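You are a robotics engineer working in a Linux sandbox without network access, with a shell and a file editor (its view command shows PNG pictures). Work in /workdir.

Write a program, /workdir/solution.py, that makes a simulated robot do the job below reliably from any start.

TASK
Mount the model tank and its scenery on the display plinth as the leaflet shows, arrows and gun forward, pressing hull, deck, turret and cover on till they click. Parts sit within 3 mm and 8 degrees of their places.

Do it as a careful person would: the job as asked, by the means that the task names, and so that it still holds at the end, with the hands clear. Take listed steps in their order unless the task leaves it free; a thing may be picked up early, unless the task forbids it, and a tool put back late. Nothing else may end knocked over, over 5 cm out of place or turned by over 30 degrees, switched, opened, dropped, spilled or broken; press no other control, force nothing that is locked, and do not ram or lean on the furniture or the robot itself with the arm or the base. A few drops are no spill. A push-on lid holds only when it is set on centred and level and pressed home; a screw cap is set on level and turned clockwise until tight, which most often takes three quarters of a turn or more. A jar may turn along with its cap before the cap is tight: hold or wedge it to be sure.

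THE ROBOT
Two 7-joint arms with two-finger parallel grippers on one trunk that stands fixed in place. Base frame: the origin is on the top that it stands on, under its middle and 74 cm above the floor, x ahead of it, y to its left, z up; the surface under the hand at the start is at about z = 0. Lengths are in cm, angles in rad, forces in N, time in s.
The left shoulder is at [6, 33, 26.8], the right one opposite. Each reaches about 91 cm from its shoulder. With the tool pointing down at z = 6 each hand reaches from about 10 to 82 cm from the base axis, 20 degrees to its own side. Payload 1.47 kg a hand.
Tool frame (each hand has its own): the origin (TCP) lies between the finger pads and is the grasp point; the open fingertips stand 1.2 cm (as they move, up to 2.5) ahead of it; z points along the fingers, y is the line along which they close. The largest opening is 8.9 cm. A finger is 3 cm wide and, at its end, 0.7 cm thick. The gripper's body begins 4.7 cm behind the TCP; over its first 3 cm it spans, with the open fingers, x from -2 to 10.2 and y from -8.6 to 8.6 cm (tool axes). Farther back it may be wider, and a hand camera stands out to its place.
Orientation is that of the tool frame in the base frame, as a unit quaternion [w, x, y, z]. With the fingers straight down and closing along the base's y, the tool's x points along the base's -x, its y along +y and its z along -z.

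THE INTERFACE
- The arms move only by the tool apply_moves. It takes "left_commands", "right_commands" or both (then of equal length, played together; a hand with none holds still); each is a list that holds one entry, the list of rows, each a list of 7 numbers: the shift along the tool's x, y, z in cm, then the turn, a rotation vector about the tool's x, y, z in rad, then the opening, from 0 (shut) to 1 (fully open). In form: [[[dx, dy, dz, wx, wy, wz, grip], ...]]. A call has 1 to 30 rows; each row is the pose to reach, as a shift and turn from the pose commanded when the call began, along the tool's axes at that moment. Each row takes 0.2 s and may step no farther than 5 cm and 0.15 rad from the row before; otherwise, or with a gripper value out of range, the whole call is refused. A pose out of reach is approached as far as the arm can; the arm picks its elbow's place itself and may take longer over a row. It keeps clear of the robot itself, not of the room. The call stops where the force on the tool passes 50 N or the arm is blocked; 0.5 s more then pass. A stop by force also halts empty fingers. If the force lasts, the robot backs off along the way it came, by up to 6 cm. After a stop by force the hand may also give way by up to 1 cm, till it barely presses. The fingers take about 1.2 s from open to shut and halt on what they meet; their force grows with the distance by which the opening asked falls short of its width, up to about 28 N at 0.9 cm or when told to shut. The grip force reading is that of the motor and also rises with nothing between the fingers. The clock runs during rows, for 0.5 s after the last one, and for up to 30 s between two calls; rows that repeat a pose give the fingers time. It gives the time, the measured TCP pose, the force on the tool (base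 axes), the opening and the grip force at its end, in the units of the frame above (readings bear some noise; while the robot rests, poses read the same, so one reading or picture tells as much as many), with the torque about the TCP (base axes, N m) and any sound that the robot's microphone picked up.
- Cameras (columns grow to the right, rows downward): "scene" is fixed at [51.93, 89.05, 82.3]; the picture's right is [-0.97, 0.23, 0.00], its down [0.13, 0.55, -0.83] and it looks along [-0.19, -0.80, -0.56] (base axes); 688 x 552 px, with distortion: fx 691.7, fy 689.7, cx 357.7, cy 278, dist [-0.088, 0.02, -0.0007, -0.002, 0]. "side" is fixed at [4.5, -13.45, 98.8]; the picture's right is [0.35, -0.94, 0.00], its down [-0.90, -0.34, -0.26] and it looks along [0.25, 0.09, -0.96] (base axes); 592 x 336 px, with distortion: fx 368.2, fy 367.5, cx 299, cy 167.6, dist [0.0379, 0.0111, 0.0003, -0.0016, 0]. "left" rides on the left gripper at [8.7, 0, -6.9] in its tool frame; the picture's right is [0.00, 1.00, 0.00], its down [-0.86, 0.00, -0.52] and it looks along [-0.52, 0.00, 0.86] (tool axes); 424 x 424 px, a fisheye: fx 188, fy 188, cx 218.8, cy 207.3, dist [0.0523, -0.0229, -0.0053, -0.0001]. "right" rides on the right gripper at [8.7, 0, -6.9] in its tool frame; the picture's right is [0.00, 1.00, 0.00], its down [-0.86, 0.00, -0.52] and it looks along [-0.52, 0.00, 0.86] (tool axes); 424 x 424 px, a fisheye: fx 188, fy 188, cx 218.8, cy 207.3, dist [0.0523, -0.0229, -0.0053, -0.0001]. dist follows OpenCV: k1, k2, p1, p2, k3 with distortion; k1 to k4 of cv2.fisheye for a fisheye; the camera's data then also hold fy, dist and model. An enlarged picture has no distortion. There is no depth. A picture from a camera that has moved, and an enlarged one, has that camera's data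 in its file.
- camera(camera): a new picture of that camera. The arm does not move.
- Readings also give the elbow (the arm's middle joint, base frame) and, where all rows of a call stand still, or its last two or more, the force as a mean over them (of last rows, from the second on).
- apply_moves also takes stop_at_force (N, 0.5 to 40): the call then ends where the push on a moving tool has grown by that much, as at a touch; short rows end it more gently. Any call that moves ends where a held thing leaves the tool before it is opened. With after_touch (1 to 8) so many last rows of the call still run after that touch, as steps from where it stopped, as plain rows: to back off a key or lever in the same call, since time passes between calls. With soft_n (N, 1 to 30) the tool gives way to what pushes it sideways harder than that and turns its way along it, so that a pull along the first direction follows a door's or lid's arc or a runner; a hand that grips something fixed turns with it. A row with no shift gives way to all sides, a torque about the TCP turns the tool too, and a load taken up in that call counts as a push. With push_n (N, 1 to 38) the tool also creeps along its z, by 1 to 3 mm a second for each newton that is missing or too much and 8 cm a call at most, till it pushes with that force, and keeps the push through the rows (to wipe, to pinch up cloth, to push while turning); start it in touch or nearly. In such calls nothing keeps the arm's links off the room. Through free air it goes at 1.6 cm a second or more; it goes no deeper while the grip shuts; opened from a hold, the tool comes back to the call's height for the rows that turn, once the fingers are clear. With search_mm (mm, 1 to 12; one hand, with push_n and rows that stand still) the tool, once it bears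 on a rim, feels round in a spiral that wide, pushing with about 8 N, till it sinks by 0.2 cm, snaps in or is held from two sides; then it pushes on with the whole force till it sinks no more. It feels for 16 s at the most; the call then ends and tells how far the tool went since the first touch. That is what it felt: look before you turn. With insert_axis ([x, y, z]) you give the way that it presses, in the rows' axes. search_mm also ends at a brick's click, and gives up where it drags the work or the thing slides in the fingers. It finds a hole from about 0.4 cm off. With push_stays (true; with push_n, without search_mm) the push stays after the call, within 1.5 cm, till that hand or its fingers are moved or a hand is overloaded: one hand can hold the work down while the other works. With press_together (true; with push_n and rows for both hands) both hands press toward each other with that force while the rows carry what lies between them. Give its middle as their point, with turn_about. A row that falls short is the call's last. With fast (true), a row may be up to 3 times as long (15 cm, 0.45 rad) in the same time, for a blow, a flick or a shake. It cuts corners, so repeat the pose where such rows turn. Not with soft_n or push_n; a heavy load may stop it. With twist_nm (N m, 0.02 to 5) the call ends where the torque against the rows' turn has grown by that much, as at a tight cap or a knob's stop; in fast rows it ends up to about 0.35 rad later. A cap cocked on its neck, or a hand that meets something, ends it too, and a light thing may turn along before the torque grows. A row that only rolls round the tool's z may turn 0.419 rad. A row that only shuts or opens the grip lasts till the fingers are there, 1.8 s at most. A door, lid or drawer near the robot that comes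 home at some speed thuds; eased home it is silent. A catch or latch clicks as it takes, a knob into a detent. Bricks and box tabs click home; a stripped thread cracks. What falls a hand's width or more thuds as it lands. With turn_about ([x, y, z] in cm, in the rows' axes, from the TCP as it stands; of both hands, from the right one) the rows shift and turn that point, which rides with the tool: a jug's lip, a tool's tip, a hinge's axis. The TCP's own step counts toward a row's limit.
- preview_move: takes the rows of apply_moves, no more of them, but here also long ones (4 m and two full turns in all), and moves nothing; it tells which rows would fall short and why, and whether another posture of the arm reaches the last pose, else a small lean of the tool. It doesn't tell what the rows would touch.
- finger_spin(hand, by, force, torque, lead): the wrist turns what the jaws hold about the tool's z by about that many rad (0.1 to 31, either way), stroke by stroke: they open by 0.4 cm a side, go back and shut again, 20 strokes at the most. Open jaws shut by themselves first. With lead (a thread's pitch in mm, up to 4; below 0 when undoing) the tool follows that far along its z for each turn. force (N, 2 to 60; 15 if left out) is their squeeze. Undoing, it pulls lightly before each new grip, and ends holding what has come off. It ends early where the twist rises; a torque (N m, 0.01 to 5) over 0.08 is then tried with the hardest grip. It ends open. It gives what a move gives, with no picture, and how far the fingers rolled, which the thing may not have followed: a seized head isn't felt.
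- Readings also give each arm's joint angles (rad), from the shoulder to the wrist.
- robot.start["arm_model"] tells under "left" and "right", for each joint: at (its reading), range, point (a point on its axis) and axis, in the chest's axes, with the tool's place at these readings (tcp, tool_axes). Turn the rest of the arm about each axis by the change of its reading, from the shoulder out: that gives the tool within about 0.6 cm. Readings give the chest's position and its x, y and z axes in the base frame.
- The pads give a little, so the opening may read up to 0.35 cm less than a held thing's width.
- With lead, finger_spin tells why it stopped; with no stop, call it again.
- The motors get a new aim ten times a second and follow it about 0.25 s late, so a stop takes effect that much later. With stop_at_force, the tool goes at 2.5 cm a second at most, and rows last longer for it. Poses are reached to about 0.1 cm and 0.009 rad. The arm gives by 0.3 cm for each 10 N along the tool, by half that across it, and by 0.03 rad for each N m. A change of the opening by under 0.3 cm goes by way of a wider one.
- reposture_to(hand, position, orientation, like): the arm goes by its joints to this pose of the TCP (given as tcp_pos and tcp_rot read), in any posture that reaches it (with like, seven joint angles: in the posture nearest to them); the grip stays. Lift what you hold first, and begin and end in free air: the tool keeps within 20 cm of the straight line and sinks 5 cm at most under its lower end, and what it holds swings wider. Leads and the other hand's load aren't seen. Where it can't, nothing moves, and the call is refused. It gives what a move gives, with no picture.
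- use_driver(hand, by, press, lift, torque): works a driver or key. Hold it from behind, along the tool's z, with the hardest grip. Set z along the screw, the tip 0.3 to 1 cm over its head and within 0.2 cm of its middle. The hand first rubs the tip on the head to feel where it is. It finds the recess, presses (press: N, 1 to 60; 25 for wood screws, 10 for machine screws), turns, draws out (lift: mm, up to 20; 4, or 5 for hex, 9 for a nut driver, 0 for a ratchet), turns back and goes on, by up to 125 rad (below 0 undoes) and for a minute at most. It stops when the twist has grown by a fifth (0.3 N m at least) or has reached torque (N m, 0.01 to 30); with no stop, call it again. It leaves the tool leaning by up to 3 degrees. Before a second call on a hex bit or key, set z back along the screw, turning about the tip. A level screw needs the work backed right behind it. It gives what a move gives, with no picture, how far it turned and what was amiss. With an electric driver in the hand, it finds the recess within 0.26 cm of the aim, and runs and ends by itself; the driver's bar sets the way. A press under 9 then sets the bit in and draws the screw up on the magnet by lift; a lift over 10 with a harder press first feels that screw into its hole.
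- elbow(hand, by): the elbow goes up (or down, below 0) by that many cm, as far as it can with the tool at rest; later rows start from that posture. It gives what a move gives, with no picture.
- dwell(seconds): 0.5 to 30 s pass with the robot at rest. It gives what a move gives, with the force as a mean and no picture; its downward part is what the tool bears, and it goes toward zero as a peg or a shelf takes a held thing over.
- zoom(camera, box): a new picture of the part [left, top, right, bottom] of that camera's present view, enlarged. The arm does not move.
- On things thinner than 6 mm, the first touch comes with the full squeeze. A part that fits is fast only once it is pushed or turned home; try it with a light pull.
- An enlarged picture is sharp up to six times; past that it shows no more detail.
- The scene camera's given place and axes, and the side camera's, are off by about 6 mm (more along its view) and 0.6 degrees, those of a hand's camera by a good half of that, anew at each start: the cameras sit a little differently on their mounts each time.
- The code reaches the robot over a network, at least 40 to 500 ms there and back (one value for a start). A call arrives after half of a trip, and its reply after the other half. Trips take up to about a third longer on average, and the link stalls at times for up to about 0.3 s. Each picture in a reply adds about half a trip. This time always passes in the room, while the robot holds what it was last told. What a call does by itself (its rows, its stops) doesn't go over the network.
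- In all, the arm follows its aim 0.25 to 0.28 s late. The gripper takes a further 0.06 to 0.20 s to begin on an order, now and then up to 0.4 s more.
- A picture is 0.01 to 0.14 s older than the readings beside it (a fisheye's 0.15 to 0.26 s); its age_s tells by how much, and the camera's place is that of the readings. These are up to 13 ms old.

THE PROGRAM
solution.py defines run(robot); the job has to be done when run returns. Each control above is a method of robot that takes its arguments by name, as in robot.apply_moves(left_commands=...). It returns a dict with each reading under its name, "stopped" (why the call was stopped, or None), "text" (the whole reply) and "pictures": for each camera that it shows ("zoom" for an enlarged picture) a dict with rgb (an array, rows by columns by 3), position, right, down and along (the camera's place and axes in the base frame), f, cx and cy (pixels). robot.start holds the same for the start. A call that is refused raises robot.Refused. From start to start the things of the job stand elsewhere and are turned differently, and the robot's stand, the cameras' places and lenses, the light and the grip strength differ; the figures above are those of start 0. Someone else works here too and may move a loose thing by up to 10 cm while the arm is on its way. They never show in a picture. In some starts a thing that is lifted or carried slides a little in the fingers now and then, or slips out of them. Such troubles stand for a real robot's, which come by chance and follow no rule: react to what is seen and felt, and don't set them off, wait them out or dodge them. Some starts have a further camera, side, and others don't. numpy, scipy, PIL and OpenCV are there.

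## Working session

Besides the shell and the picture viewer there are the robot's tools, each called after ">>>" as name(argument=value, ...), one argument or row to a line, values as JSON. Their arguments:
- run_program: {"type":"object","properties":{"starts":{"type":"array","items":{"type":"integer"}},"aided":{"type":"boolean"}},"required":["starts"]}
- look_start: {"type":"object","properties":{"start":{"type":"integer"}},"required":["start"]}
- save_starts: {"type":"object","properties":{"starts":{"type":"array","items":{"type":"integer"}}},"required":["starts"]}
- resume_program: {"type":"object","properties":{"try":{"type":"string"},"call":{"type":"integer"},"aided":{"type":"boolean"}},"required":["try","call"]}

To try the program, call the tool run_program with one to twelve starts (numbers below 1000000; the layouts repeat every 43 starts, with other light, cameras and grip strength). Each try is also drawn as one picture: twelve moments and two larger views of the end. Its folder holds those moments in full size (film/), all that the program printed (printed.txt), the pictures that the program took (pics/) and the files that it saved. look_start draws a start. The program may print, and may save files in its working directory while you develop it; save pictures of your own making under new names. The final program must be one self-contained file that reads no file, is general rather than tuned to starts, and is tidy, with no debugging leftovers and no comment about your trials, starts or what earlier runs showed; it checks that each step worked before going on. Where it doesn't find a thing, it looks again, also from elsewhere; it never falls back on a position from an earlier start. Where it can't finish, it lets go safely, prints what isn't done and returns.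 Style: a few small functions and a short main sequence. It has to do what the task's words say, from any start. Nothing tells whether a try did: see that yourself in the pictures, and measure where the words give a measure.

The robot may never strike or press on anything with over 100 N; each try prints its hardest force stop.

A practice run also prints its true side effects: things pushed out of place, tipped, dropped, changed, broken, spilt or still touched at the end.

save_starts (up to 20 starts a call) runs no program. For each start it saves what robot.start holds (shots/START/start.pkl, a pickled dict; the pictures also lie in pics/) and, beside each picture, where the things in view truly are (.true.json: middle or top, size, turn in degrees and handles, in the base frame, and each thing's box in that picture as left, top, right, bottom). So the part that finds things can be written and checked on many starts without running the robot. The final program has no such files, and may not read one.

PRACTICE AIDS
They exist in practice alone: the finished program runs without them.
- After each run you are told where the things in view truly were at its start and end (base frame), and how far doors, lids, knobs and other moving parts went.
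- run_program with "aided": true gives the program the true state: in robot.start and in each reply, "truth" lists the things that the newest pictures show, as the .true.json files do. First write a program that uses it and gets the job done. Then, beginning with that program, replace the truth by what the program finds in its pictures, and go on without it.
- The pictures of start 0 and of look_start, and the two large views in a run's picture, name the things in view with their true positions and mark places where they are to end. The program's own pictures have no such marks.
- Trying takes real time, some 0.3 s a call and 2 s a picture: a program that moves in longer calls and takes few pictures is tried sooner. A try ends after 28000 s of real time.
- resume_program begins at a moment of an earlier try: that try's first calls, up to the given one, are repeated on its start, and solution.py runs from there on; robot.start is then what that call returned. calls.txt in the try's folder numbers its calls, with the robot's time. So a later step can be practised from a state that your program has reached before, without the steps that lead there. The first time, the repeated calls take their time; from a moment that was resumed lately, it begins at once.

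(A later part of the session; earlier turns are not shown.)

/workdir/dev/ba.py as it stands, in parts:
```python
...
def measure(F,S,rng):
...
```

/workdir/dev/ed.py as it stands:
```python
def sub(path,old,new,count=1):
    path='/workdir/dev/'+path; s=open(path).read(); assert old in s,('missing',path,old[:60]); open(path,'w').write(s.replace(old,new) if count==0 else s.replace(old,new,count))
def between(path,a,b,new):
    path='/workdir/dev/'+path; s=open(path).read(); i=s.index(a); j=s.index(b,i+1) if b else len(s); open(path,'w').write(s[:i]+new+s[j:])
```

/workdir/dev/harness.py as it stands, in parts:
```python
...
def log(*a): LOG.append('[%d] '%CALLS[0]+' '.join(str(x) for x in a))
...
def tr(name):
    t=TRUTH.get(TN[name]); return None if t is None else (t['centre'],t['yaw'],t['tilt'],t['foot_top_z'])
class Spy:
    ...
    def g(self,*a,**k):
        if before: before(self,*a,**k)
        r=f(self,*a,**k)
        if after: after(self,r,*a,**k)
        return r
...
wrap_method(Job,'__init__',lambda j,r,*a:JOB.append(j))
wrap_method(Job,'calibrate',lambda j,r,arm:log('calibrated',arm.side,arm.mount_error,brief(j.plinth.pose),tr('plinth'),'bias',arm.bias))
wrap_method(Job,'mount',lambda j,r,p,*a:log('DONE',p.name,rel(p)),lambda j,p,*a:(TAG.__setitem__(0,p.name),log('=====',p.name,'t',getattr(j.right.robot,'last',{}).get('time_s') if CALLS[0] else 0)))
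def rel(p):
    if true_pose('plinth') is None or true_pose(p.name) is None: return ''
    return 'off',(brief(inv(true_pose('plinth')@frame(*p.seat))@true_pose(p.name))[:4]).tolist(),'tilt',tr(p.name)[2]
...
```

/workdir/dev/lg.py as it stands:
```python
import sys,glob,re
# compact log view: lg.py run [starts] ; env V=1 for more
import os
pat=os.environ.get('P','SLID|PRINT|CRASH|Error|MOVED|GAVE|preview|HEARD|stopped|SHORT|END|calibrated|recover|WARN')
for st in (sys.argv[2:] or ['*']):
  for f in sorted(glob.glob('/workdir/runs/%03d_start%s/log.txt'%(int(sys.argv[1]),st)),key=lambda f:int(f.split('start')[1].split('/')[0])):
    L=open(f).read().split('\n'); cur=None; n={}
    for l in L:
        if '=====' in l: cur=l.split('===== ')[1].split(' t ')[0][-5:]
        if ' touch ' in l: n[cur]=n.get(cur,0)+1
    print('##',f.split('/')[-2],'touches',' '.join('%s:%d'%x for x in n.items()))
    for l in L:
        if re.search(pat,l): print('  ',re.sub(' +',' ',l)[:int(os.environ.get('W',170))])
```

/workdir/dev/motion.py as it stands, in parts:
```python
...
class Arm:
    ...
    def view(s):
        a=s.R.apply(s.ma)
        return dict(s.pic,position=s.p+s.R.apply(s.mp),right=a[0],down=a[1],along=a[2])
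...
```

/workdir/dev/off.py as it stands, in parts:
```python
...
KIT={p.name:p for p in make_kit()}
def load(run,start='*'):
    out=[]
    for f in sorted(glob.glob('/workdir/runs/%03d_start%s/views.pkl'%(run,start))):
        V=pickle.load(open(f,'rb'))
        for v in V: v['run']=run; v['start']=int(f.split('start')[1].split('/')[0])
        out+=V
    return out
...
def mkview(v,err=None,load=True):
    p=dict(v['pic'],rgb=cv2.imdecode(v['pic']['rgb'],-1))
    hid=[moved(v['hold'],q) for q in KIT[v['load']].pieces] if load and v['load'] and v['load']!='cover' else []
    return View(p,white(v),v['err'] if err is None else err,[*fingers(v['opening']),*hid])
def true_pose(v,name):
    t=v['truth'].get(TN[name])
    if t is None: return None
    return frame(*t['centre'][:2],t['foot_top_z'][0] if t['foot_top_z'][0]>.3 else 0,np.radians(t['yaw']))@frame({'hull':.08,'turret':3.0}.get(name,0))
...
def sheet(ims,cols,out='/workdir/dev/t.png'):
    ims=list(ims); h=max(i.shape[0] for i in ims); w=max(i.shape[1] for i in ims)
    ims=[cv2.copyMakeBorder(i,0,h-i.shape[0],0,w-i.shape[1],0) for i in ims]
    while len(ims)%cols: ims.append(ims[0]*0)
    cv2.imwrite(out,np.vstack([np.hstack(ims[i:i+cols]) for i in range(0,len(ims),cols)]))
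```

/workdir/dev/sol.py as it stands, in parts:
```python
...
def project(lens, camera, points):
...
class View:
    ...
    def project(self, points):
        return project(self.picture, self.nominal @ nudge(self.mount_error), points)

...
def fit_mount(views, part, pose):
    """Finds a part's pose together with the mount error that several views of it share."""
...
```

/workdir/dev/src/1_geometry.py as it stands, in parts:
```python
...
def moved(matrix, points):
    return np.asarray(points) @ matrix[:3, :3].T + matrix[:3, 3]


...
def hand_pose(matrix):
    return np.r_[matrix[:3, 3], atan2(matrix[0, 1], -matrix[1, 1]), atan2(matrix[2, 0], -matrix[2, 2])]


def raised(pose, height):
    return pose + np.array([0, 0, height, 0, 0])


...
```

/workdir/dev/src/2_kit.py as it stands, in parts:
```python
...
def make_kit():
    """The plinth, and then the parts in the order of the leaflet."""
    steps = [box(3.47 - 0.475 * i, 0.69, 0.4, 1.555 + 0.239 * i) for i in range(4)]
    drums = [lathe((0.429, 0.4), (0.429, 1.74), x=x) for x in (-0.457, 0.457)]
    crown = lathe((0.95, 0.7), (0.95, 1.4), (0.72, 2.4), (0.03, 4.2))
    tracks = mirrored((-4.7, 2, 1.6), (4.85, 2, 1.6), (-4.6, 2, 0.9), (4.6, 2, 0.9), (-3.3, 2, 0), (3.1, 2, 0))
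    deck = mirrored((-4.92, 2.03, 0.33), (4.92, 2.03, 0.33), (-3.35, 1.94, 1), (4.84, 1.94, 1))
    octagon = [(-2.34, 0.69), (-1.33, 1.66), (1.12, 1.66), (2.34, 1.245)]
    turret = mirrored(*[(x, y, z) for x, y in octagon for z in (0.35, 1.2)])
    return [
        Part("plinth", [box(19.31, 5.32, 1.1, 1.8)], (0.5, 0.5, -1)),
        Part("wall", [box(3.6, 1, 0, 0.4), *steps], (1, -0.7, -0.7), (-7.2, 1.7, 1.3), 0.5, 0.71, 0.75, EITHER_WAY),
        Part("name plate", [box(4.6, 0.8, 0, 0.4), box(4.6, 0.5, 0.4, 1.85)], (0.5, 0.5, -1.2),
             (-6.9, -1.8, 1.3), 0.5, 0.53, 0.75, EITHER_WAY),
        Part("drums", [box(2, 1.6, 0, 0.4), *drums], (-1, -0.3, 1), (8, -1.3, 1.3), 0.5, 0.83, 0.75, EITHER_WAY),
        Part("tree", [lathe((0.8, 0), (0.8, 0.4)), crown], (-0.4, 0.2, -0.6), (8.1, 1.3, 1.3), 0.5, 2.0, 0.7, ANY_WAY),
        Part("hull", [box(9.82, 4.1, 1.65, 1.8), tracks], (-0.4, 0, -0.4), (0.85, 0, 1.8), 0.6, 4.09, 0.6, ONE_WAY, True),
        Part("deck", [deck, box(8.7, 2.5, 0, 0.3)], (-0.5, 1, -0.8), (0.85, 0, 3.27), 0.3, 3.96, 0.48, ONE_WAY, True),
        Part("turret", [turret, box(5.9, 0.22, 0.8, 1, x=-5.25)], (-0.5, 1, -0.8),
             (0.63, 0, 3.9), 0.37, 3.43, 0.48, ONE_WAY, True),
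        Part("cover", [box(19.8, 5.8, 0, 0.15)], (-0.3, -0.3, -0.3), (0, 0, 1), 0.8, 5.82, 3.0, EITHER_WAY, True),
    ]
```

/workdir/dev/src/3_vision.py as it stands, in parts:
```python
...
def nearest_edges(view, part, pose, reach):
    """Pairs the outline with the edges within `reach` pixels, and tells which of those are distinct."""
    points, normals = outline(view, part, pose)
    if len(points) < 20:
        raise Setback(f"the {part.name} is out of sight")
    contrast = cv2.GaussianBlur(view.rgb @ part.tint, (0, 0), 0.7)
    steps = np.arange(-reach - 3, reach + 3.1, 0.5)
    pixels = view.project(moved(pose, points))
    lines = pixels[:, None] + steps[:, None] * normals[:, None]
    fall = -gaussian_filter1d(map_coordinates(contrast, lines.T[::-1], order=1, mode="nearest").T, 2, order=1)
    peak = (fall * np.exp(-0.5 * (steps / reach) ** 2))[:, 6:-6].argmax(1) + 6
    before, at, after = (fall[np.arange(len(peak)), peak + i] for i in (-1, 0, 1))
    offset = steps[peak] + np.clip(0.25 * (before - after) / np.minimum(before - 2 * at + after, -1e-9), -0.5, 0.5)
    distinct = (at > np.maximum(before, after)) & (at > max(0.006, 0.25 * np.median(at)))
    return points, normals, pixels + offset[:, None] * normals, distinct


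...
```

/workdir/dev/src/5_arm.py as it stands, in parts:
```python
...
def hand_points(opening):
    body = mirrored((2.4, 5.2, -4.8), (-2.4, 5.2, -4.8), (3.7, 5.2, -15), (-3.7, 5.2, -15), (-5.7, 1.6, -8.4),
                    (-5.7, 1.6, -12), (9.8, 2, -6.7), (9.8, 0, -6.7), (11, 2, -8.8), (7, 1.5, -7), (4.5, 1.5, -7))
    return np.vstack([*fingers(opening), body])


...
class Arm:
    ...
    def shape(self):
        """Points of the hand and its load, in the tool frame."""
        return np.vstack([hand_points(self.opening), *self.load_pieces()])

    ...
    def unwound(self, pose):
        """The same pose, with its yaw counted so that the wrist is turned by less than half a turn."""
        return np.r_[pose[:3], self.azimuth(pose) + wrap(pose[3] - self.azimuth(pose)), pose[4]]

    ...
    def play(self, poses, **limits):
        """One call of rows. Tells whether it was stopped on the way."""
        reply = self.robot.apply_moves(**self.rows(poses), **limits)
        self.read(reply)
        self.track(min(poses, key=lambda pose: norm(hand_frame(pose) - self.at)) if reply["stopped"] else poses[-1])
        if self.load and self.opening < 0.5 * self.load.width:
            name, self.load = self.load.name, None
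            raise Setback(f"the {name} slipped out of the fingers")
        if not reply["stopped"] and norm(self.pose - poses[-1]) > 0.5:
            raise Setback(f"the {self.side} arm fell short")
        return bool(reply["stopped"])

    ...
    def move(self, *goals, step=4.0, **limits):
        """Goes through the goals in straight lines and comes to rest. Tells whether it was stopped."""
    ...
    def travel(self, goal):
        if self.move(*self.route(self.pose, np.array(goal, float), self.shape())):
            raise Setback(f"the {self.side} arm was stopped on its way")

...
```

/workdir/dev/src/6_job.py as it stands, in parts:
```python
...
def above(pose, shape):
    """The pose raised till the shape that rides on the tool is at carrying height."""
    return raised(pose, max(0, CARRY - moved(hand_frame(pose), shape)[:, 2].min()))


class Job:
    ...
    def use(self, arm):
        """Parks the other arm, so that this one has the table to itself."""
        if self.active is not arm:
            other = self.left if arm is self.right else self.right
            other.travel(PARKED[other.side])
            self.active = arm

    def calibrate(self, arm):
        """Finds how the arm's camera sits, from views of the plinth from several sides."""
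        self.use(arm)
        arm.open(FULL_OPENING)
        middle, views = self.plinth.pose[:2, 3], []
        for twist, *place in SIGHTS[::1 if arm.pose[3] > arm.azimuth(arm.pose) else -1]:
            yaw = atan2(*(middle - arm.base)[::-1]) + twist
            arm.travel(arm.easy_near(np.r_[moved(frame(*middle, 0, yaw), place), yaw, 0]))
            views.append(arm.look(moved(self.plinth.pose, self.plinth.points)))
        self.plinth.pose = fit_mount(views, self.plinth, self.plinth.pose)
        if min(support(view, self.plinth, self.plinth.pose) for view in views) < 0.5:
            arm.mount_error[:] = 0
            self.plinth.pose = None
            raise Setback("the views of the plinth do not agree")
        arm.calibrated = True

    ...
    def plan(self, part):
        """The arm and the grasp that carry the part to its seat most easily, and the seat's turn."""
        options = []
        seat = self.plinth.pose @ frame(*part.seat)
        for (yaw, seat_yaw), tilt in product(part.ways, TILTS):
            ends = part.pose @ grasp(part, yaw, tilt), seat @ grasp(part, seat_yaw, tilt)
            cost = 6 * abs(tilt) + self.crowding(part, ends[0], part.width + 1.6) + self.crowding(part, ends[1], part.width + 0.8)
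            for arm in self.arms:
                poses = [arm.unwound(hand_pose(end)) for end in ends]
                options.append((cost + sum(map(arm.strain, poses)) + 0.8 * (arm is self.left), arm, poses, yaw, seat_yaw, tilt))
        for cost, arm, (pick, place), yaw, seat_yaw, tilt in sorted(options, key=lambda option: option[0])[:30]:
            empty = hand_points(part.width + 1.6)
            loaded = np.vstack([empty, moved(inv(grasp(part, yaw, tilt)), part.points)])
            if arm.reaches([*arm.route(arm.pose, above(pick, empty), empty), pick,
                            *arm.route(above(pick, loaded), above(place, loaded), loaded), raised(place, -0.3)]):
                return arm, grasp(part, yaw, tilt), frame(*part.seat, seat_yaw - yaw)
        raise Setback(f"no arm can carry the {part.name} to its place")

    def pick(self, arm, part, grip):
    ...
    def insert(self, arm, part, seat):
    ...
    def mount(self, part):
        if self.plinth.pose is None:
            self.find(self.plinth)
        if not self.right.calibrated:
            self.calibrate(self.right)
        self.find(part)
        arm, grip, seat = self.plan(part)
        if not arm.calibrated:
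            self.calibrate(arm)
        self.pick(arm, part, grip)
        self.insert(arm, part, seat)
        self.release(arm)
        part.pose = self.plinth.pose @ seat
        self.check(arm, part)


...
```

```bash
cd /workdir; python3 - <<'E'
import sys; sys.path.insert(0,'dev')
from ed import *
sub('lg.py',"    for l in L:\n        if re.search(pat,l): print","    seen={}\n    for l in L:\n        key=re.sub(r'[-\\d\\s.,]','',l)[:22]; seen[key]=seen.get(key,0)+1\n        if re.search(pat,l) and seen[key]<=int(os.environ.get('N',3)): print")
sub('harness.py',",'bias',arm.bias","")
E
for s in 1 8; do grep -E "=====|measure|touch|feel|DONE|GAVE" runs/027_start$s/log.txt | sed 's/ q .*//; s/ F .*//; s/  */ /g; s/^\[[0-9]*\] //' | awk '/touch/{printf "%s", substr($0,6,length($0)-7); next}{printf "\n%s ", $0}' | head -$((s==1?19:26)); done
```

```text
===== wall t 27.9 
measure wall [ 42.44 -27.32 0. -60.29] err [-0.05 0.07 -0.29] sup 0.75 
feel wall [ 0.12 -0.04 1.21] tilt 0 w 0.7 
measure plinth [ 15. -11.07 0. 155.02] err [ 0.28 -0.13 0.02] sup 0.79 
feel wall [ 0.04 -0.03 1.24] tilt 0 w 0.7  [-0.01 0.06 0.79] [0. 0.06 0.79] [ 0.06 -0. 0.75] [ 0.03 -0.07 0.79] [0.06 0.03 0.71] [0.01 0.11 0.8 ] [ 0.04 -0.06 0.78] [0. 0.02 0.29]
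DONE wall ('off', [-0.05, -0.12, 0.0, 180.0], 'tilt', 0) 
===== name plate t 137.2 
measure name plate [ 46.39 -36.37 0. -129.88] err [-0.02 -0.03 0.12] sup 0.96 
feel name plate [ 0.04 -0.03 0.99] tilt 0 w 0.53 
===== drums t 164.5 
measure drums [30.85 -1.76 0. 90.65] err [ 0.04 -0.05 -0.35] sup 0.91 
feel drums [-0.06 0. 0.88] tilt 0 w 0.8 
measure plinth [ 15.23 -11.26 0. 155.01] err [-0.1 -0.09 0.01] sup 0.86 
feel drums [ 0.02 -0.04 0.85] tilt 0 w 0.8  [-0.03 0.04 0.73] [-0.05 0.03 0.76] [-0.02 0.04 0.8 ] [-0.01 0. 0.73] [-0.04 0.01 0.81] [0. 0.02 0.77] [-0.03 0.07 0.77] [-0.06 0.06 0.82] [ 0.05 -0.02 0.77]
GAVE UP drums ('off', [-0.03, 0.05, 0.0, -179.0], 'tilt', 0) 
===== tree t 244.8 
measure tree [29.19 -8.85 0. 65. ] err [0.04 0.03 0. ] sup 0.51 
feel tree [-0.05 0. 2.08] tilt 1 w 1.95 

===== wall t 22.4 
measure wall [ 45.64 15.02 0. -114.97] err [0.05 0.07 0.03] sup 0.81 
feel wall [ 0.05 -0.04 1.23] tilt 0 w 0.72 
measure plinth [ 27.25 -6.55 0. -97.06] err [-0.05 0.05 -0.06] sup 0.96 
feel wall [-0.02 -0.03 1.21] tilt 0 w 0.72  [ 0.05 -0.02 0.7 ] [-0. -0.02 0.27]
DONE wall ('off', [-0.05, -0.07, 0.0, -0.0], 'tilt', 0) 
===== name plate t 94.6 
measure name plate [43.73 5.36 0. 82.88] err [-0.04 -0.04 -0.12] sup 0.92 
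feel name plate [0.03 0.07 1.02] tilt 0 w 0.5 
measure plinth [ 27.24 -6.51 0. -96.89] err [-0.1 0.02 0.11] sup 0.93 
feel name plate [0.02 0.08 0.71] tilt 0 w 0.5  [0.08 0. 0.98] [0.02 0.05 1.04] [ 0.05 -0. 1. ] [0.08 0.04 1.03] [-0.03 -0.05 0.58] [0.02 0.01 1.06] [0.06 0.02 1. ] [-0.04 -0.08 0.94] [-0.03 0.07 1.07]
GAVE UP name plate ('off', [-0.12, -0.07, 0.0, 180.0], 'tilt', 7) 
===== drums t 161.9 
measure drums [ 50.59 4.88 0. 110.49] err [-0.09 -0.17 -0.51] sup 0.87 
feel drums [0.04 0.04 0.94] tilt 0 w 0.84 
measure plinth [ 27.29 -6.52 0. -96.94] err [-0.09 0.08 0.06] sup 0.98 
feel drums [0.11 0.1 0.88] tilt 1 w 0.84  [0.01 0.04 0.77] [ 0.08 -0.09 0.68] [-0.04 -0.02 0.74] [ 0.03 -0.04 0.76] [ 0.03 -0. 0.66] [ 0.02 -0.02 0.76] [-0.03 0.01 0.76] [-0. 0.02 0.73] [-0.02 -0.03 0.75]
GAVE UP drums ('off', [-0.09, 0.05, 0.0, 180.0], 'tilt', 17) 
===== tree t 237.6 
measure tree [34.25 16.35 0. -7. ] err [ 0.05 0.05 -0. ] sup 0.56 
feel tree [-0.07 -0.01 2.07] tilt 1 w 2.01 
measure plinth [ 26.94 -6.49 0. -96.74] err [-0.08 -0.27 0.26] sup 0.59 
feel tree [ 0.02 -0.02 2.08] tilt 1 w 2.01  [-0.01 0. 0.83] [0.02 0.04 0.82] [ 0.06 -0.01 0.83] [0.01 0.03 0.83] [ 0.07 -0.01 0.83] [0.05 0. 0.8 ] [-0.08 0.01 0.81] [ 0.01 -0.02 0.81] [-0.01 -0. 0.82]
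GAVE UP tree ('off', [-2.89, 5.49, -1.3, -60.0], 'tilt', 99) 
===== hull t 310.2 
```

```bash
cd /workdir/dev; cat > a2.py <<'E'
from off import *
P=KIT['plinth']
def ortho(w,pose,xr,yr,z,s=110):
    a,b=np.meshgrid(np.arange(*xr,1/s),np.arange(yr[1],yr[0],-1/s))
    uv=w.project(moved(pose,np.dstack([a,b,a*0+z]))).astype(np.float32)
    im=np.clip(cv2.remap(w.rgb[...,::-1],uv,None,cv2.INTER_CUBIC)*200,0,255).astype(np.uint8)
    for n in ('wall','name plate','drums','tree'):
        q=KIT[n].pieces[0]+KIT[n].seat; q=np.c_[(q[:,0]-xr[0])*s,(yr[1]-q[:,1])*s]
        cv2.polylines(im,[cv2.convexHull(np.round(q*16).astype(np.int32))],True,(255,255,0),1,cv2.LINE_AA,4)
    return im
ims=[]
for st in (4,29):
    V=load(26,st); err=np.zeros(6); W=[mkview(v,err) for v in V]; p=fit_mount(W,P,true_pose(V[0],'plinth'))
    ims+=[ortho(W[15],p,(-10,-4),(-3,3),1.8),ortho(W[16],p,(6,10.5),(-3,3),1.8),ortho(W[12],p,(6,10.5),(-3,3),1.8)]
sheet(ims,3)
E
python3 a2.py
```

```text
(no output)
```

View /workdir/dev/t.png

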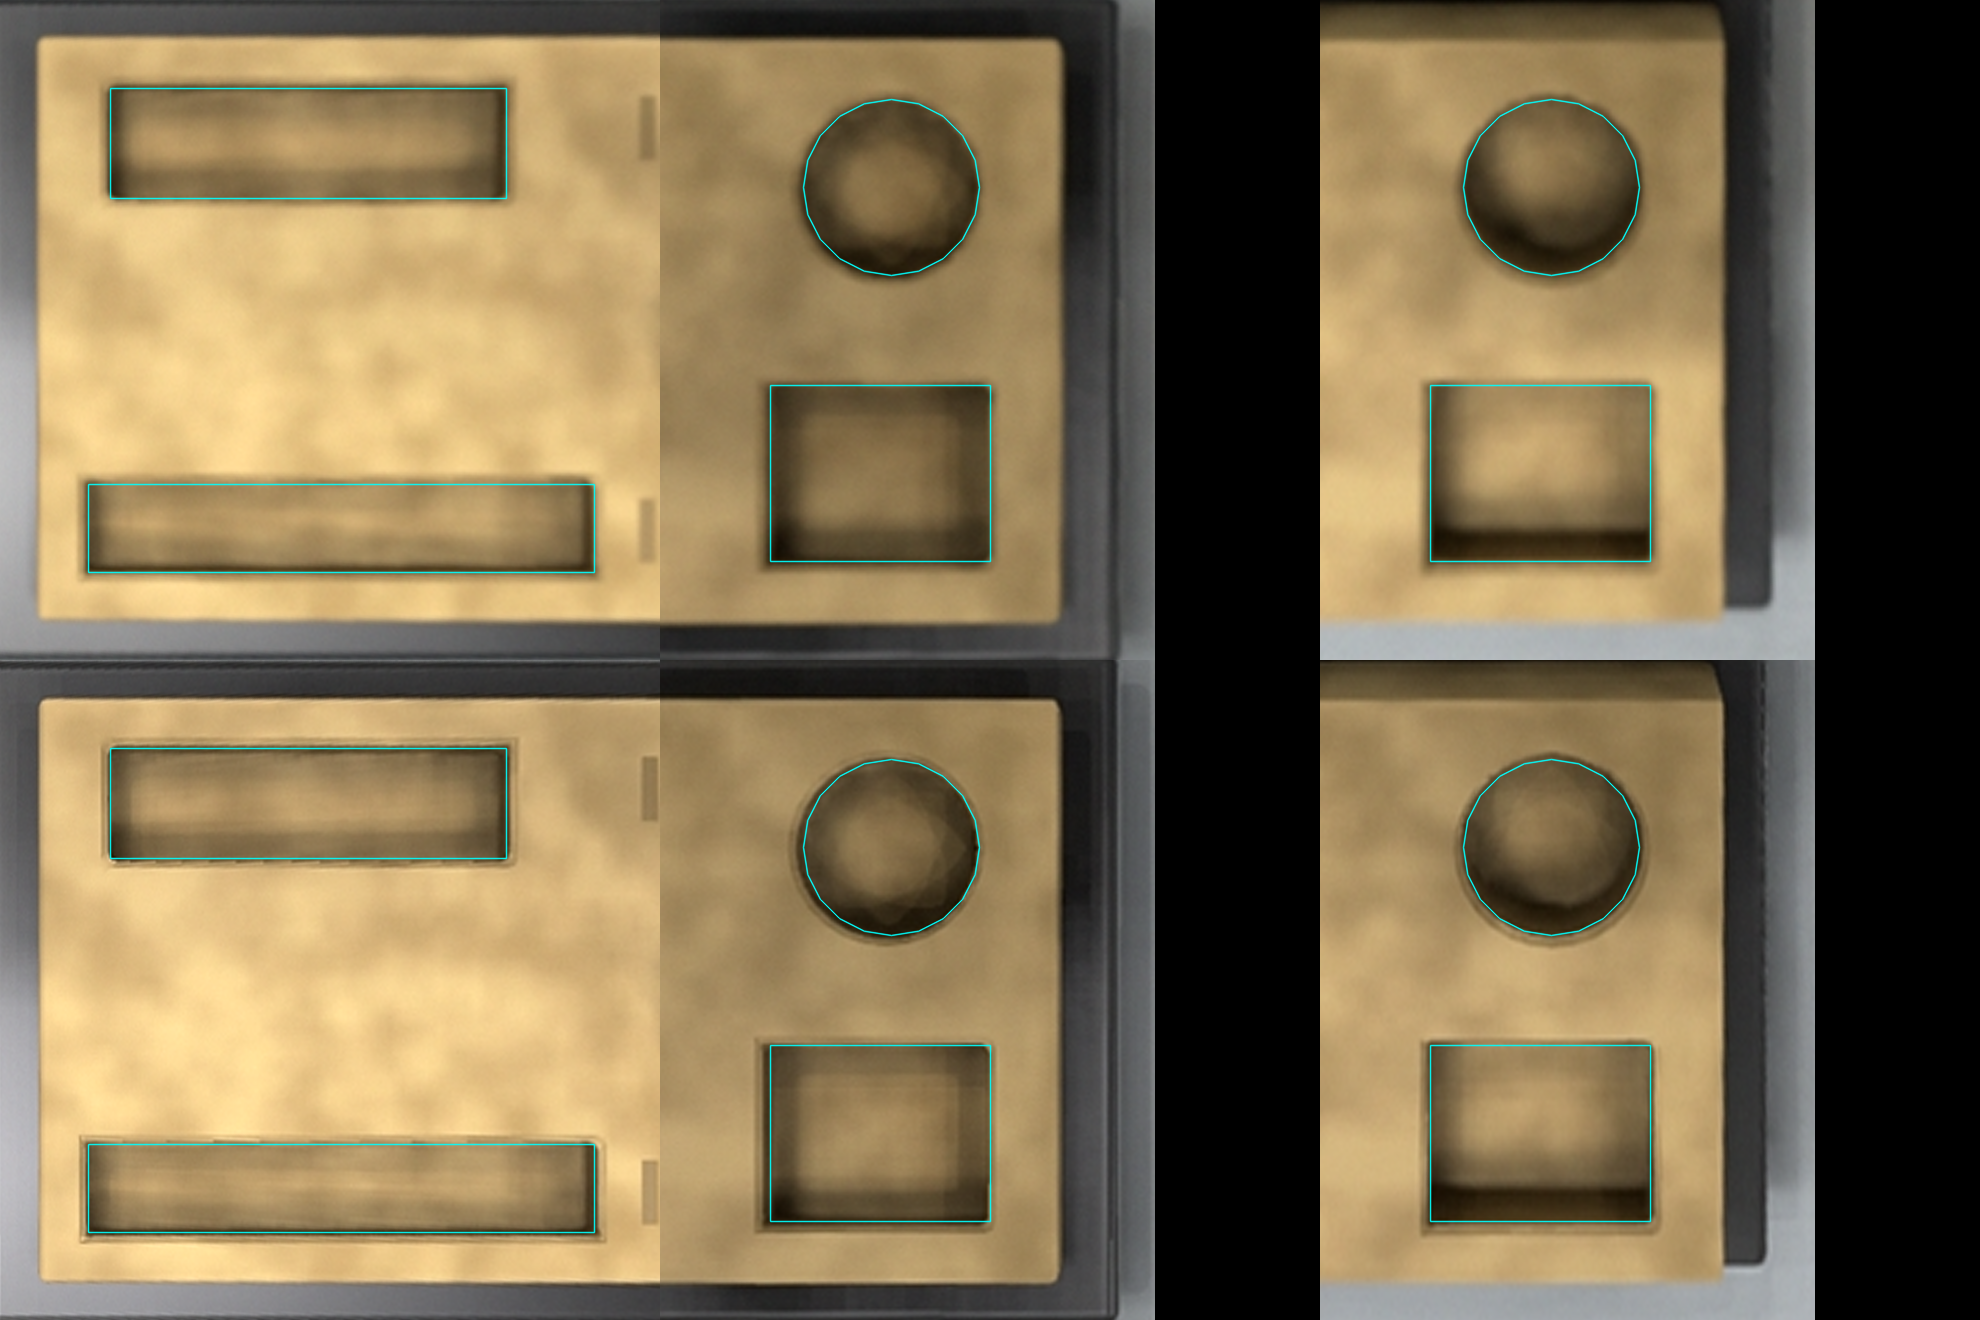

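```bash
cd /workdir/dev; python3 - <<'E'
from ed import *
sub('src/2_kit.py','(8, -1.3, 1.3)','(7.99, -1.33, 1.3)')
sub('src/3_vision.py',"    contrast = cv2.GaussianBlur(view.rgb @ part.tint, (0, 0), 0.7)\n","""    contrast = cv2.GaussianBlur(view.rgb, (0, 0), 0.7)
    contrast = (np.log(0.2 + contrast) if reach > 3 else contrast) @ part.tint   # the log hides shading but shifts edges
""")
sub('src/5_arm.py','''        if not reply["stopped"] and norm(self.pose - poses[-1]) > 0.5:''','''        if any("out of reach" in key for key in reply) and not reply["stopped"] and norm(self.pose - poses[-1]) > 0.3:''')
sub('src/6_job.py','''            empty = hand_points(part.width + 1.6)
''','''            self.use(arm)
            if not arm.calibrated:
                self.calibrate(arm)
            empty = hand_points(part.width + 1.6)
''')
sub('src/6_job.py','''        if not arm.calibrated:
            self.calibrate(arm)
        self.pick(''','''        self.pick(''')
E
cat > x1.py <<'E'

TILTS=np.radians([20,-20])
import random
def wiggle(arm,force,mode):
    ax=[float(x) for x in -arm.aim[2,:3]]
    p0=np.array(tr('plinth')[0]); t0=arm.robot.last['time_s']; z0=arm.at[2,3]
    if mode=='search': arm.play([arm.pose]*3,push_n=force,insert_axis=ax,search_mm=3)
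    else:
        i=np.arange(28); r=.06+.22*i/27
        arm.play([arm.pose+np.r_[a*cos(b),a*sin(b),0,0,0] for a,b in zip(r,i*.7)]+[arm.pose]*2,push_n=force,insert_axis=ax)
    return '%s%.1f sank %.2f plinth %s t %.1f F %s'%(mode,force,z0-arm.at[2,3],(tr('plinth')[0]-p0)[:2].round(1),arm.robot.last['time_s']-t0,arm.robot.last[arm.side+'_force'])
def _insert(self,arm,part,seat):
    def home(): return arm.unwound(hand_pose(self.plinth.pose @ seat @ inv(arm.hold)))
    modes=[('wig',1.),('search',2.),('wig',2.)]
    for k in range(4):
        arm.travel(above(home(), arm.shape())); self.measure(arm, self.plinth)
        a=random.random()*7; off=np.r_[.17*cos(a),.17*sin(a),0,0,0]; g=home()+off
        arm.move(above(g, arm.shape())); arm.move(raised(g, part.depth + .9), step=0.5, stop_at_force=4)
        if k==0: self.feel(arm)
        arm.heard.clear()
        arm.move(raised(g,-.3),step=.06,stop_at_force=1.5); h=arm.at[2,3]-g[2]
        m,f=modes[k%3] if not part.clicks else ('wig',1.5)
        s=wiggle(arm,f,m) if not arm.heard else ''
        log('WIG',part.name,'h0 %.2f'%h,s,'h %.2f'%(arm.at[2,3]-g[2]),rel(part)[1][:3],rel(part)[3],arm.heard)
        if part.clicks and not arm.heard and rel(part)[1][2]<.25: arm.move(raised(g,-.3),step=.045,stop_at_force=3)
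        if arm.heard or k>=2 and rel(part)[1][2]<.15: return
        arm.move(above(arm.pose,arm.shape()),step=1)
Job.insert=_insert
E
./build.sh harness.py stub.py x1.py
```

```text
610 sol.py
```

>>> run_program(
  starts=[8,6,9],
  aided=true,
)

```text
start 8: the program ran to its end; ended at 656 s after 291 calls; force stops 0; side effects: none; picture: runs/028_start8/film.png
truly, at the start (base frame, cm): display plinth middle [27.2, -6.6, 1.2], turned -97.0 degrees; miniature brick wall middle [45.6, 15.1, 1.2], turned -115.0 degrees; name plate middle [43.7, 5.4, 1.0], turned 83.0 degrees; miniature fir tree middle [34.2, 16.3, 2.1], turned -7.0 degrees; miniature oil drums middle [50.4, 4.9, 0.9], turned 111.0 degrees; tracked lower hull middle [34.4, -22.9, 0.9], turned -15.0 degrees; model deck middle [38.7, -9.1, 0.5], turned 61.0 degrees; model turret middle [39.6, -34.0, 0.7], turned 30.0 degrees; clear display cover middle [30.0, 9.1, 2.9], turned 4.0 degrees; toy tank carton middle [67.0, 29.1, 15.0], turned -92.0 degrees; toy tank carton middle [67.0, 29.5, 5.0], turned -89.0 degrees; display case leaflet middle [64.2, -9.9, 13.3], turned -91.0 degrees; commander figure middle [45.0, 46.0, 1.7], turned -90.0 degrees; turret roof middle [36.5, 45.1, 0.8], turned -84.0 degrees; toy turret middle [27.0, 45.1, 1.0], turned -95.0 degrees
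truly, at the end (base frame, cm): display plinth middle [27.0, -6.6, 1.2], turned -97.0 degrees; miniature brick wall middle [29.6, 0.3, 2.5], turned -97.0 degrees; name plate middle [26.1, 0.4, 2.3], turned 83.0 degrees; miniature fir tree middle [27.4, -14.8, 3.4], turned -97.0 degrees; miniature oil drums middle [24.8, -14.4, 2.2], turned 83.0 degrees; tracked lower hull middle [26.9, -7.4, 2.7], turned -97.0 degrees; model deck middle [27.0, -7.4, 3.8], turned -97.0 degrees; model turret middle [27.3, -4.4, 4.6], turned -97.0 degrees; clear display cover middle [27.0, -6.6, 3.9], turned 83.0 degrees; toy tank chassis middle [28.5, 62.5, 3.0], turned -90.0 degrees; toy turret middle [27.0, 45.1, 1.0], turned -95.0 degrees; turret roof middle [36.5, 45.1, 0.8], turned -84.0 degrees; wheel rest middle [27.0, 84.0, 0.9], turned -90.0 degrees; commander figure middle [45.0, 46.0, 1.7], turned -90.0 degrees; front axle with wheels middle [27.0, 86.6, 2.1], turned -90.0 degrees

start 6: the program ran to its end; ended at 698 s after 297 calls; force stops 0; side effects: none; picture: runs/028_start6/film.png
truly, at the start (base frame, cm): display plinth middle [21.7, -1.9, 1.2], turned 173.0 degrees; miniature brick wall middle [31.1, 6.9, 1.2], turned 12.0 degrees; name plate middle [34.7, -5.8, 1.0], turned -84.0 degrees; miniature fir tree middle [37.1, 10.4, 2.1], turned 75.0 degrees; miniature oil drums middle [45.1, -36.5, 0.9], turned 86.0 degrees; tracked lower hull middle [37.7, -15.6, 0.9], turned 173.0 degrees; model deck middle [37.2, -31.9, 0.5], turned -99.0 degrees; model turret middle [6.6, -13.6, 0.7], turned -20.0 degrees; clear display cover middle [31.0, 19.8, 2.9], turned -174.0 degrees; display case leaflet middle [63.2, -9.6, 13.3], turned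 -90.0 degrees; toy tank carton middle [67.0, 29.1, 15.0], turned -92.0 degrees; toy tank carton middle [67.0, 29.5, 5.0], turned -89.0 degrees
truly, at the end (base frame, cm): display plinth middle [22.7, -3.2, 1.2], turned 173.0 degrees; miniature brick wall middle [29.7, -5.7, 2.5], turned -7.0 degrees; name plate middle [29.8, -2.2, 2.3], turned 173.0 degrees; miniature fir tree middle [14.5, -3.5, 3.4], turned -5.0 degrees; miniature oil drums middle [14.9, -1.0, 2.2], turned 173.0 degrees; tracked lower hull middle [21.9, -3.1, 2.7], turned 173.0 degrees; model deck middle [21.9, -3.1, 3.8], turned 173.0 degrees; model turret middle [25.0, -3.5, 4.6], turned 173.0 degrees; clear display cover middle [22.7, -3.2, 3.9], turned 173.0 degrees; toy tank chassis middle [28.5, 62.5, 3.0], turned -90.0 degrees; toy turret middle [27.0, 45.1, 1.0], turned -95.0 degrees; turret roof middle [36.5, 45.1, 0.8], turned -84.0 degrees; commander figure middle [45.0, 46.0, 1.7], turned -90.0 degrees

start 9: the program ran to its end; ended at 630 s after 281 calls; force stops 0; side effects: none; picture: runs/028_start9/film.png
truly, at the start (base frame, cm): display plinth middle [17.6, -6.8, 1.2], turned -2.0 degrees; miniature brick wall middle [35.1, 1.1, 1.2], turned 36.0 degrees; name plate middle [23.3, -16.9, 1.0], turned -103.0 degrees; miniature fir tree middle [27.2, 3.1, 2.1], turned 71.0 degrees; miniature oil drums middle [29.7, -13.8, 0.9], turned -156.0 degrees; tracked lower hull middle [28.5, -27.2, 0.9], turned -77.0 degrees; model deck middle [45.6, -7.4, 0.5], turned 166.0 degrees; model turret middle [44.7, -26.4, 0.7], turned 84.0 degrees; clear display cover middle [28.9, 12.4, 2.9], turned 167.0 degrees; display case leaflet middle [64.2, -8.3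, 13.3], turned -92.0 degrees; toy tank carton middle [67.0, 29.1, 15.0], turned -92.0 degrees; toy tank carton middle [67.0, 29.5, 5.0], turned -89.0 degrees
truly, at the end (base frame, cm): display plinth middle [17.9, -6.7, 1.2], turned 0.0 degrees; miniature brick wall middle [10.7, -5.1, 2.5], turned 0.0 degrees; name plate middle [11.3, -13.5, 0.4], turned -177.0 degrees; miniature fir tree middle [26.0, -5.4, 3.4], turned 91.0 degrees; miniature oil drums middle [25.9, -8.0, 2.2], turned -179.0 degrees; tracked lower hull middle [18.7, -6.7, 2.7], turned 1.0 degrees; model deck middle [18.7, -6.7, 3.8], turned 1.0 degrees; model turret middle [15.6, -6.7, 4.6], turned 0.0 degrees; clear display cover middle [17.9, -6.7, 3.9], turned -180.0 degrees; toy tank chassis middle [28.5, 62.5, 3.0], turned -90.0 degrees; toy turret middle [27.0, 45.1, 1.0], turned -95.0 degrees; turret roof middle [36.6, 45.1, 0.8], turned -84.0 degrees; commander figure middle [45.0, 46.0, 1.7], turned -90.0 degrees
```

```bash
cd /workdir; N=9 W=140 P='WIG|SLID|PRINT|CRASH|Error|Refused|GAVE|recover|END' python3 dev/lg.py 28
```

```text
## 028_start6 touches wall:4 plate:4 drums:3 tree:3 hull:1 deck:1 urret:2 cover:2
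   [43] WIG wall h0 0.47 wig1.0 sank 0.01 plinth [ 0.3 -0.1] t 6.6 F [0.2, -0.3, 0.9] h 0.46 [0.05, -0.06, 0.5] 0 []
   [50] WIG wall h0 0.47 search2.0 sank 0.10 plinth [0.2 0. ] t 17.2 F [0.0, -0.8, 0.1] h 0.37 [-0.06, 0.03, 0.4] 1 []
   [57] WIG wall h0 0.51 wig2.0 sank 0.04 plinth [ 0.4 -0.2] t 6.6 F [1.5, 0.5, 0.7] h 0.47 [0.05, -0.06, 0.4] 0 []
   [64] WIG wall h0 0.47 wig1.0 sank 0.00 plinth [0.2 0.1] t 6.6 F [0.3, -0.7, 0.5] h 0.47 [0.05, -0.06, 0.5] 0 []
   [88] WIG name plate h0 0.53 wig1.0 sank 0.02 plinth [ 0.2 -0.1] t 6.6 F [0.3, 0.2, 0.5] h 0.51 [-0.04, 0.04, 0.5] 0 []
   [95] WIG name plate h0 0.42 search2.0 sank 0.42 plinth [-0.3 -0.2] t 17.2 F [1.1, -0.9, -0.1] h -0.00 [-0.06, 0.06, 0.0] 1 []
   [96] SLID name plate [0.05 0.19 0.03 0. ] hand tilt -0.35 z 11.1 tilt 0
   [102] WIG name plate h0 0.53 wig2.0 sank 0.05 plinth [ 0.3 -0.2] t 6.6 F [0.2, 0.0, -0.7] h 0.48 [0.17, -0.03, 0.4] 0 []
   [109] WIG name plate h0 0.50 wig1.0 sank 0.06 plinth [ 0. -0.1] t 6.6 F [-0.4, 0.3, 1.9] h 0.44 [-0.04, 0.04, 0.4] 0 []
   [134] WIG drums h0 0.47 wig1.0 sank 0.01 plinth [ 0.1 -0.2] t 6.6 F [0.2, 0.1, -0.3] h 0.46 [-0.1, -0.05, 0.5] 1 []
   [141] SLID drums [ 0. 0.03 -0.04 2. ] hand tilt -0.35 z 5.3 tilt 2
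   [141] WIG drums h0 0.48 search2.0 sank 0.02 plinth [-0.1 0. ] t 17.2 F [-0.2, 1.0, 2.1] h 0.46 [-0.52, 0.1, 0.5] 2 []
   [148] WIG drums h0 0.49 wig2.0 sank 0.46 plinth [ 0.2 -0.2] t 6.6 F [1.0, 0.0, 0.3] h 0.03 [-0.01, 0.06, 0.0] 2 []
   [171] WIG tree h0 0.45 wig1.0 sank 0.41 plinth [0.2 0. ] t 6.6 F [1.5, 0.1, 0.5] h 0.04 [0.0, 0.05, 0.0] 0 []
   [178] WIG tree h0 0.53 search2.0 sank 0.49 plinth [-0.5 0. ] t 17.2 F [1.6, -0.5, 3.0] h 0.04 [0.0, 0.05, 0.0] 0 []
   [185] WIG tree h0 0.53 wig2.0 sank 0.51 plinth [0. 0.1] t 6.6 F [0.8, -1.7, 3.0] h 0.02 [0.0, 0.05, 0.0] 0 []
   [208] WIG hull h0 0.19 wig1.5 sank 0.20 plinth [ 0.2 -0.2] t 6.6 F [1.6, -1.1, 0.8] h -0.01 [0.04, -0.02, 0.0] 0 ['snap']
   [231] WIG deck h0 0.18 wig1.5 sank 0.14 plinth [0. 0.1] t 6.6 F [0.1, -1.1, 0.9] h 0.04 [-0.04, -0.0, 0.03] 0 ['snap']
   [254] WIG turret h0 0.40 wig1.5 sank -0.00 plinth [0. 0.] t 6.6 F [0.3, 0.2, -0.9] h 0.40 [0.35, 0.05, 0.4] 1 []
   [261] WIG turret h0 0.33 wig1.5 sank 0.34 plinth [-0.2 0.1] t 6.6 F [-0.6, 0.4, -0.8] h -0.01 [0.15, 0.02, 0.0] 0 ['snap']
   [284] WIG cover h0 0.80 wig1.5 sank 0.67 plinth [ 0.2 -0.2] t 6.6 F [0.6, 0.9, -0.6] h 0.13 [0.1, 0.01, 0.1] 0 []
   [289] END real 910 cpu 4 pics 68
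## 028_start8 touches wall:3 plate:3 drums:3 tree:3 hull:5 deck:1 urret:1 cover:2
   [42] WIG wall h0 0.53 wig1.0 sank 0.05 plinth [-0.1 -0.1] t 6.6 F [0.2, -0.8, 0.0] h 0.48 [0.15, -0.05, 0.4] 0 []
   [49] WIG wall h0 0.44 search2.0 sank 0.46 plinth [ 0. -0.1] t 17.2 F [-0.6, 0.8, 3.5] h -0.02 [0.05, -0.06, 0.0] 0 []
   [56] WIG wall h0 0.44 wig2.0 sank 0.46 plinth [0. 0.1] t 6.6 F [0.8, -1.4, 1.1] h -0.02 [-0.05, -0.07, 0.0] 0 []
   [79] SLID name plate [0.05 0.06 0.17 1. ] hand tilt -0.35 z 5.3 tilt 1
   [79] WIG name plate h0 0.54 wig1.0 sank -0.04 plinth [0. 0.] t 6.6 F [1.0, 1.0, 2.0] h 0.58 [0.09, -0.14, 0.5] 1 []
   [86] WIG name plate h0 0.53 search2.0 sank 0.42 plinth [-0.2 0.1] t 17.2 F [-1.6, -2.4, 3.6] h 0.11 [-0.03, -0.06, 0.0] 0 []
   [93] WIG name plate h0 0.62 wig2.0 sank 0.48 plinth [0. 0.2] t 6.6 F [0.9, -0.3, 0.6] h 0.14 [-0.03, -0.06, 0.0] 1 []
   [116] WIG drums h0 0.50 wig1.0 sank 0.05 plinth [0.1 0.2] t 6.5 F [1.4, -0.2, 2.3] h 0.45 [-0.15, -0.13, 0.5] 0 []
   [123] WIG drums h0 0.49 search2.0 sank 0.49 plinth [ 0. -0.2] t 17.2 F [1.2, 1.2, 3.3] h 0.00 [0.03, -0.0, 0.0] 0 []
   [130] WIG drums h0 0.52 wig2.0 sank 0.51 plinth [0.2 0.2] t 6.6 F [0.3, 0.3, -0.1] h 0.02 [0.03, -0.0, 0.0] 0 []
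   [147] SLID tree [0.06 0.04 0.19 1. ] hand tilt 0.35 z 10.9 tilt 1
   [153] WIG tree h0 0.64 wig1.0 sank -0.00 plinth [0. 0.] t 6.5 F [-0.2, -0.7, -0.6] h 0.64 [-0.12, 0.18, 0.5] 1 []
   [160] WIG tree h0 0.62 search2.0 sank 0.46 plinth [-0.2 0. ] t 17.2 F [-0.4, -1.1, 0.3] h 0.16 [-0.09, -0.07, 0.0] 1 []
   [167] WIG tree h0 0.65 wig2.0 sank 0.47 plinth [ 0.2 -0.1] t 6.6 F [0.4, 0.0, 0.5] h 0.18 [-0.09, -0.07, 0.0] 0 []
   [183] SLID hull [ 0.21 -0.05 0.5 2. ] hand tilt -0.35 z 10.7 tilt 2
   [190] WIG hull h0 0.89 wig1.5 sank 0.19 plinth [-0.1 -0.1] t 6.6 F [1.1, -0.8, -0.1] h 0.70 [0.05, -0.09, 0.0] 2 []
   [198] WIG hull h0 0.83 wig1.5 sank 0.17 plinth [ 0.2 -0.1] t 6.6 F [0.7, -0.1, 0.7] h 0.66 [0.04, 0.01, 0.0] 1 []
   [201] SLID hull [-0.18 0.16 0. 0. ] hand tilt -0.35 z 10.7 tilt 2
   [206] SLID hull [ 0.15 -0.07 -0.02 -2. ] hand tilt -0.35 z 5.6 tilt 0
   [206] WIG hull h0 0.82 wig1.5 sank 0.31 plinth [ 0.2 -0.2] t 6.6 F [0.9, 0.9, 0.3] h 0.51 [0.04, -0.0, 0.0] 0 ['snap']
   [228] SLID deck [ 0.21 0.05 -0.05 0. ] hand tilt -0.35 z 6.4 tilt 0
   [228] WIG deck h0 0.05 h 0.05 [-0.04, -0.0, 0.03] 0 ['snap']
   [254] WIG turret h0 0.32 wig1.5 sank 0.38 plinth [0.2 0.1] t 6.6 F [1.1, -0.2, -0.3] h -0.06 [0.06, -0.03, 0.0] 0 ['snap']
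   [277] WIG cover h0 0.77 wig1.5 sank 0.64 plinth [0. 0.1] t 6.6 F [0.4, -0.4, 0.2] h 0.13 [0.0, 0.0, 0.1] 0 []
   [283] END real 839 cpu 4 pics 67
## 028_start9 touches wall:3 plate:4 drums:3 tree:3 hull:1 deck:1 urret:1 cover:2
   [42] WIG wall h0 0.47 wig1.0 sank 0.00 plinth [0. 0.] t 6.6 F [-0.2, -0.4, -0.5] h 0.47 [0.43, 0.06, 0.5] 0 []
   [49] WIG wall h0 0.43 search2.0 sank 0.46 plinth [-0.2 0. ] t 17.2 F [0.9, -0.3, 0.7] h -0.03 [-0.03, 0.07, 0.0] 0 []
   [56] WIG wall h0 0.40 wig2.0 sank 0.38 plinth [0.1 0. ] t 6.6 F [1.5, 0.1, -0.2] h 0.02 [-0.03, 0.07, 0.0] 0 []
   [79] WIG name plate h0 0.53 wig1.0 sank 0.00 plinth [ 0. -0.1] t 6.6 F [-0.1, -0.2, 0.5] h 0.53 [0.23, -0.02, 0.5] 0 []
   [86] WIG name plate h0 0.54 search2.0 sank 0.53 plinth [0.1 0. ] t 5.9 F [-0.1, -0.6, 0.8] h 0.01 [0.03, -0.02, 0.0] 0 []
   [93] WIG name plate h0 0.52 wig2.0 sank 0.00 plinth [0.3 0. ] t 6.6 F [-0.1, 0.0, -0.2] h 0.52 [0.0, 0.2, 0.5] 0 []
   [100] WIG name plate h0 0.49 wig1.0 sank 0.00 plinth [ 0.1 -0.1] t 6.6 F [0.5, -0.1, 0.7] h 0.49 [0.1, 0.2, 0.5] 0 []
   [124] WIG drums h0 0.51 wig1.0 sank 0.04 plinth [0.3 0. ] t 6.6 F [0.0, 0.2, -0.2] h 0.47 [-0.09, 0.03, 0.5] 1 []
   [131] WIG drums h0 0.46 search2.0 sank 0.49 plinth [-0.1 0.2] t 17.1 F [-1.8, 0.1, 3.0] h -0.03 [0.11, 0.13, 0.0] 0 []
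   [138] WIG drums h0 0.40 wig2.0 sank 0.42 plinth [0.1 0. ] t 6.6 F [0.7, -0.4, -0.1] h -0.02 [0.01, 0.13, 0.0] 0 []
   [161] WIG tree h0 0.50 wig1.0 sank 0.41 plinth [-0.1 -0.1] t 6.6 F [0.7, 0.2, 0.3] h 0.09 [0.02, -0.04, 0.1] 0 []
   [168] WIG tree h0 0.45 search2.0 sank 0.47 plinth [-0.1 0.1] t 17.2 F [0.8, 0.1, 0.6] h -0.02 [0.0, 0.0, 0.0] 0 []
   [175] WIG tree h0 0.49 wig2.0 sank 0.39 plinth [0.2 0.1] t 6.6 F [1.4, 0.5, -0.4] h 0.10 [-0.08, -0.04, 0.1] 1 []
   [199] WIG hull h0 0.21 wig1.5 sank 0.20 plinth [-0.3 -0.1] t 6.5 F [0.1, 0.5, -1.1] h 0.01 [0.03, 0.0, 0.0] 0 ['snap']
   [222] WIG deck h0 0.28 wig1.5 sank 0.26 plinth [-0.1 0.1] t 6.5 F [1.5, 0.1, 0.0] h 0.02 [-0.05, 0.01, 0.03] 0 ['snap']
   [245] WIG turret h0 0.37 wig1.5 sank 0.39 plinth [ 0. -0.3] t 6.6 F [0.0, -0.6, -1.5] h -0.02 [0.07, -0.01, 0.0] 0 ['snap']
   [268] WIG cover h0 0.84 wig1.5 sank 0.61 plinth [0. 0.3] t 6.6 F [1.5, 0.6, -0.8] h 0.23 [-0.1, 0.0, 0.1] 1 []
   [273] END real 806 cpu 4 pics 66
```

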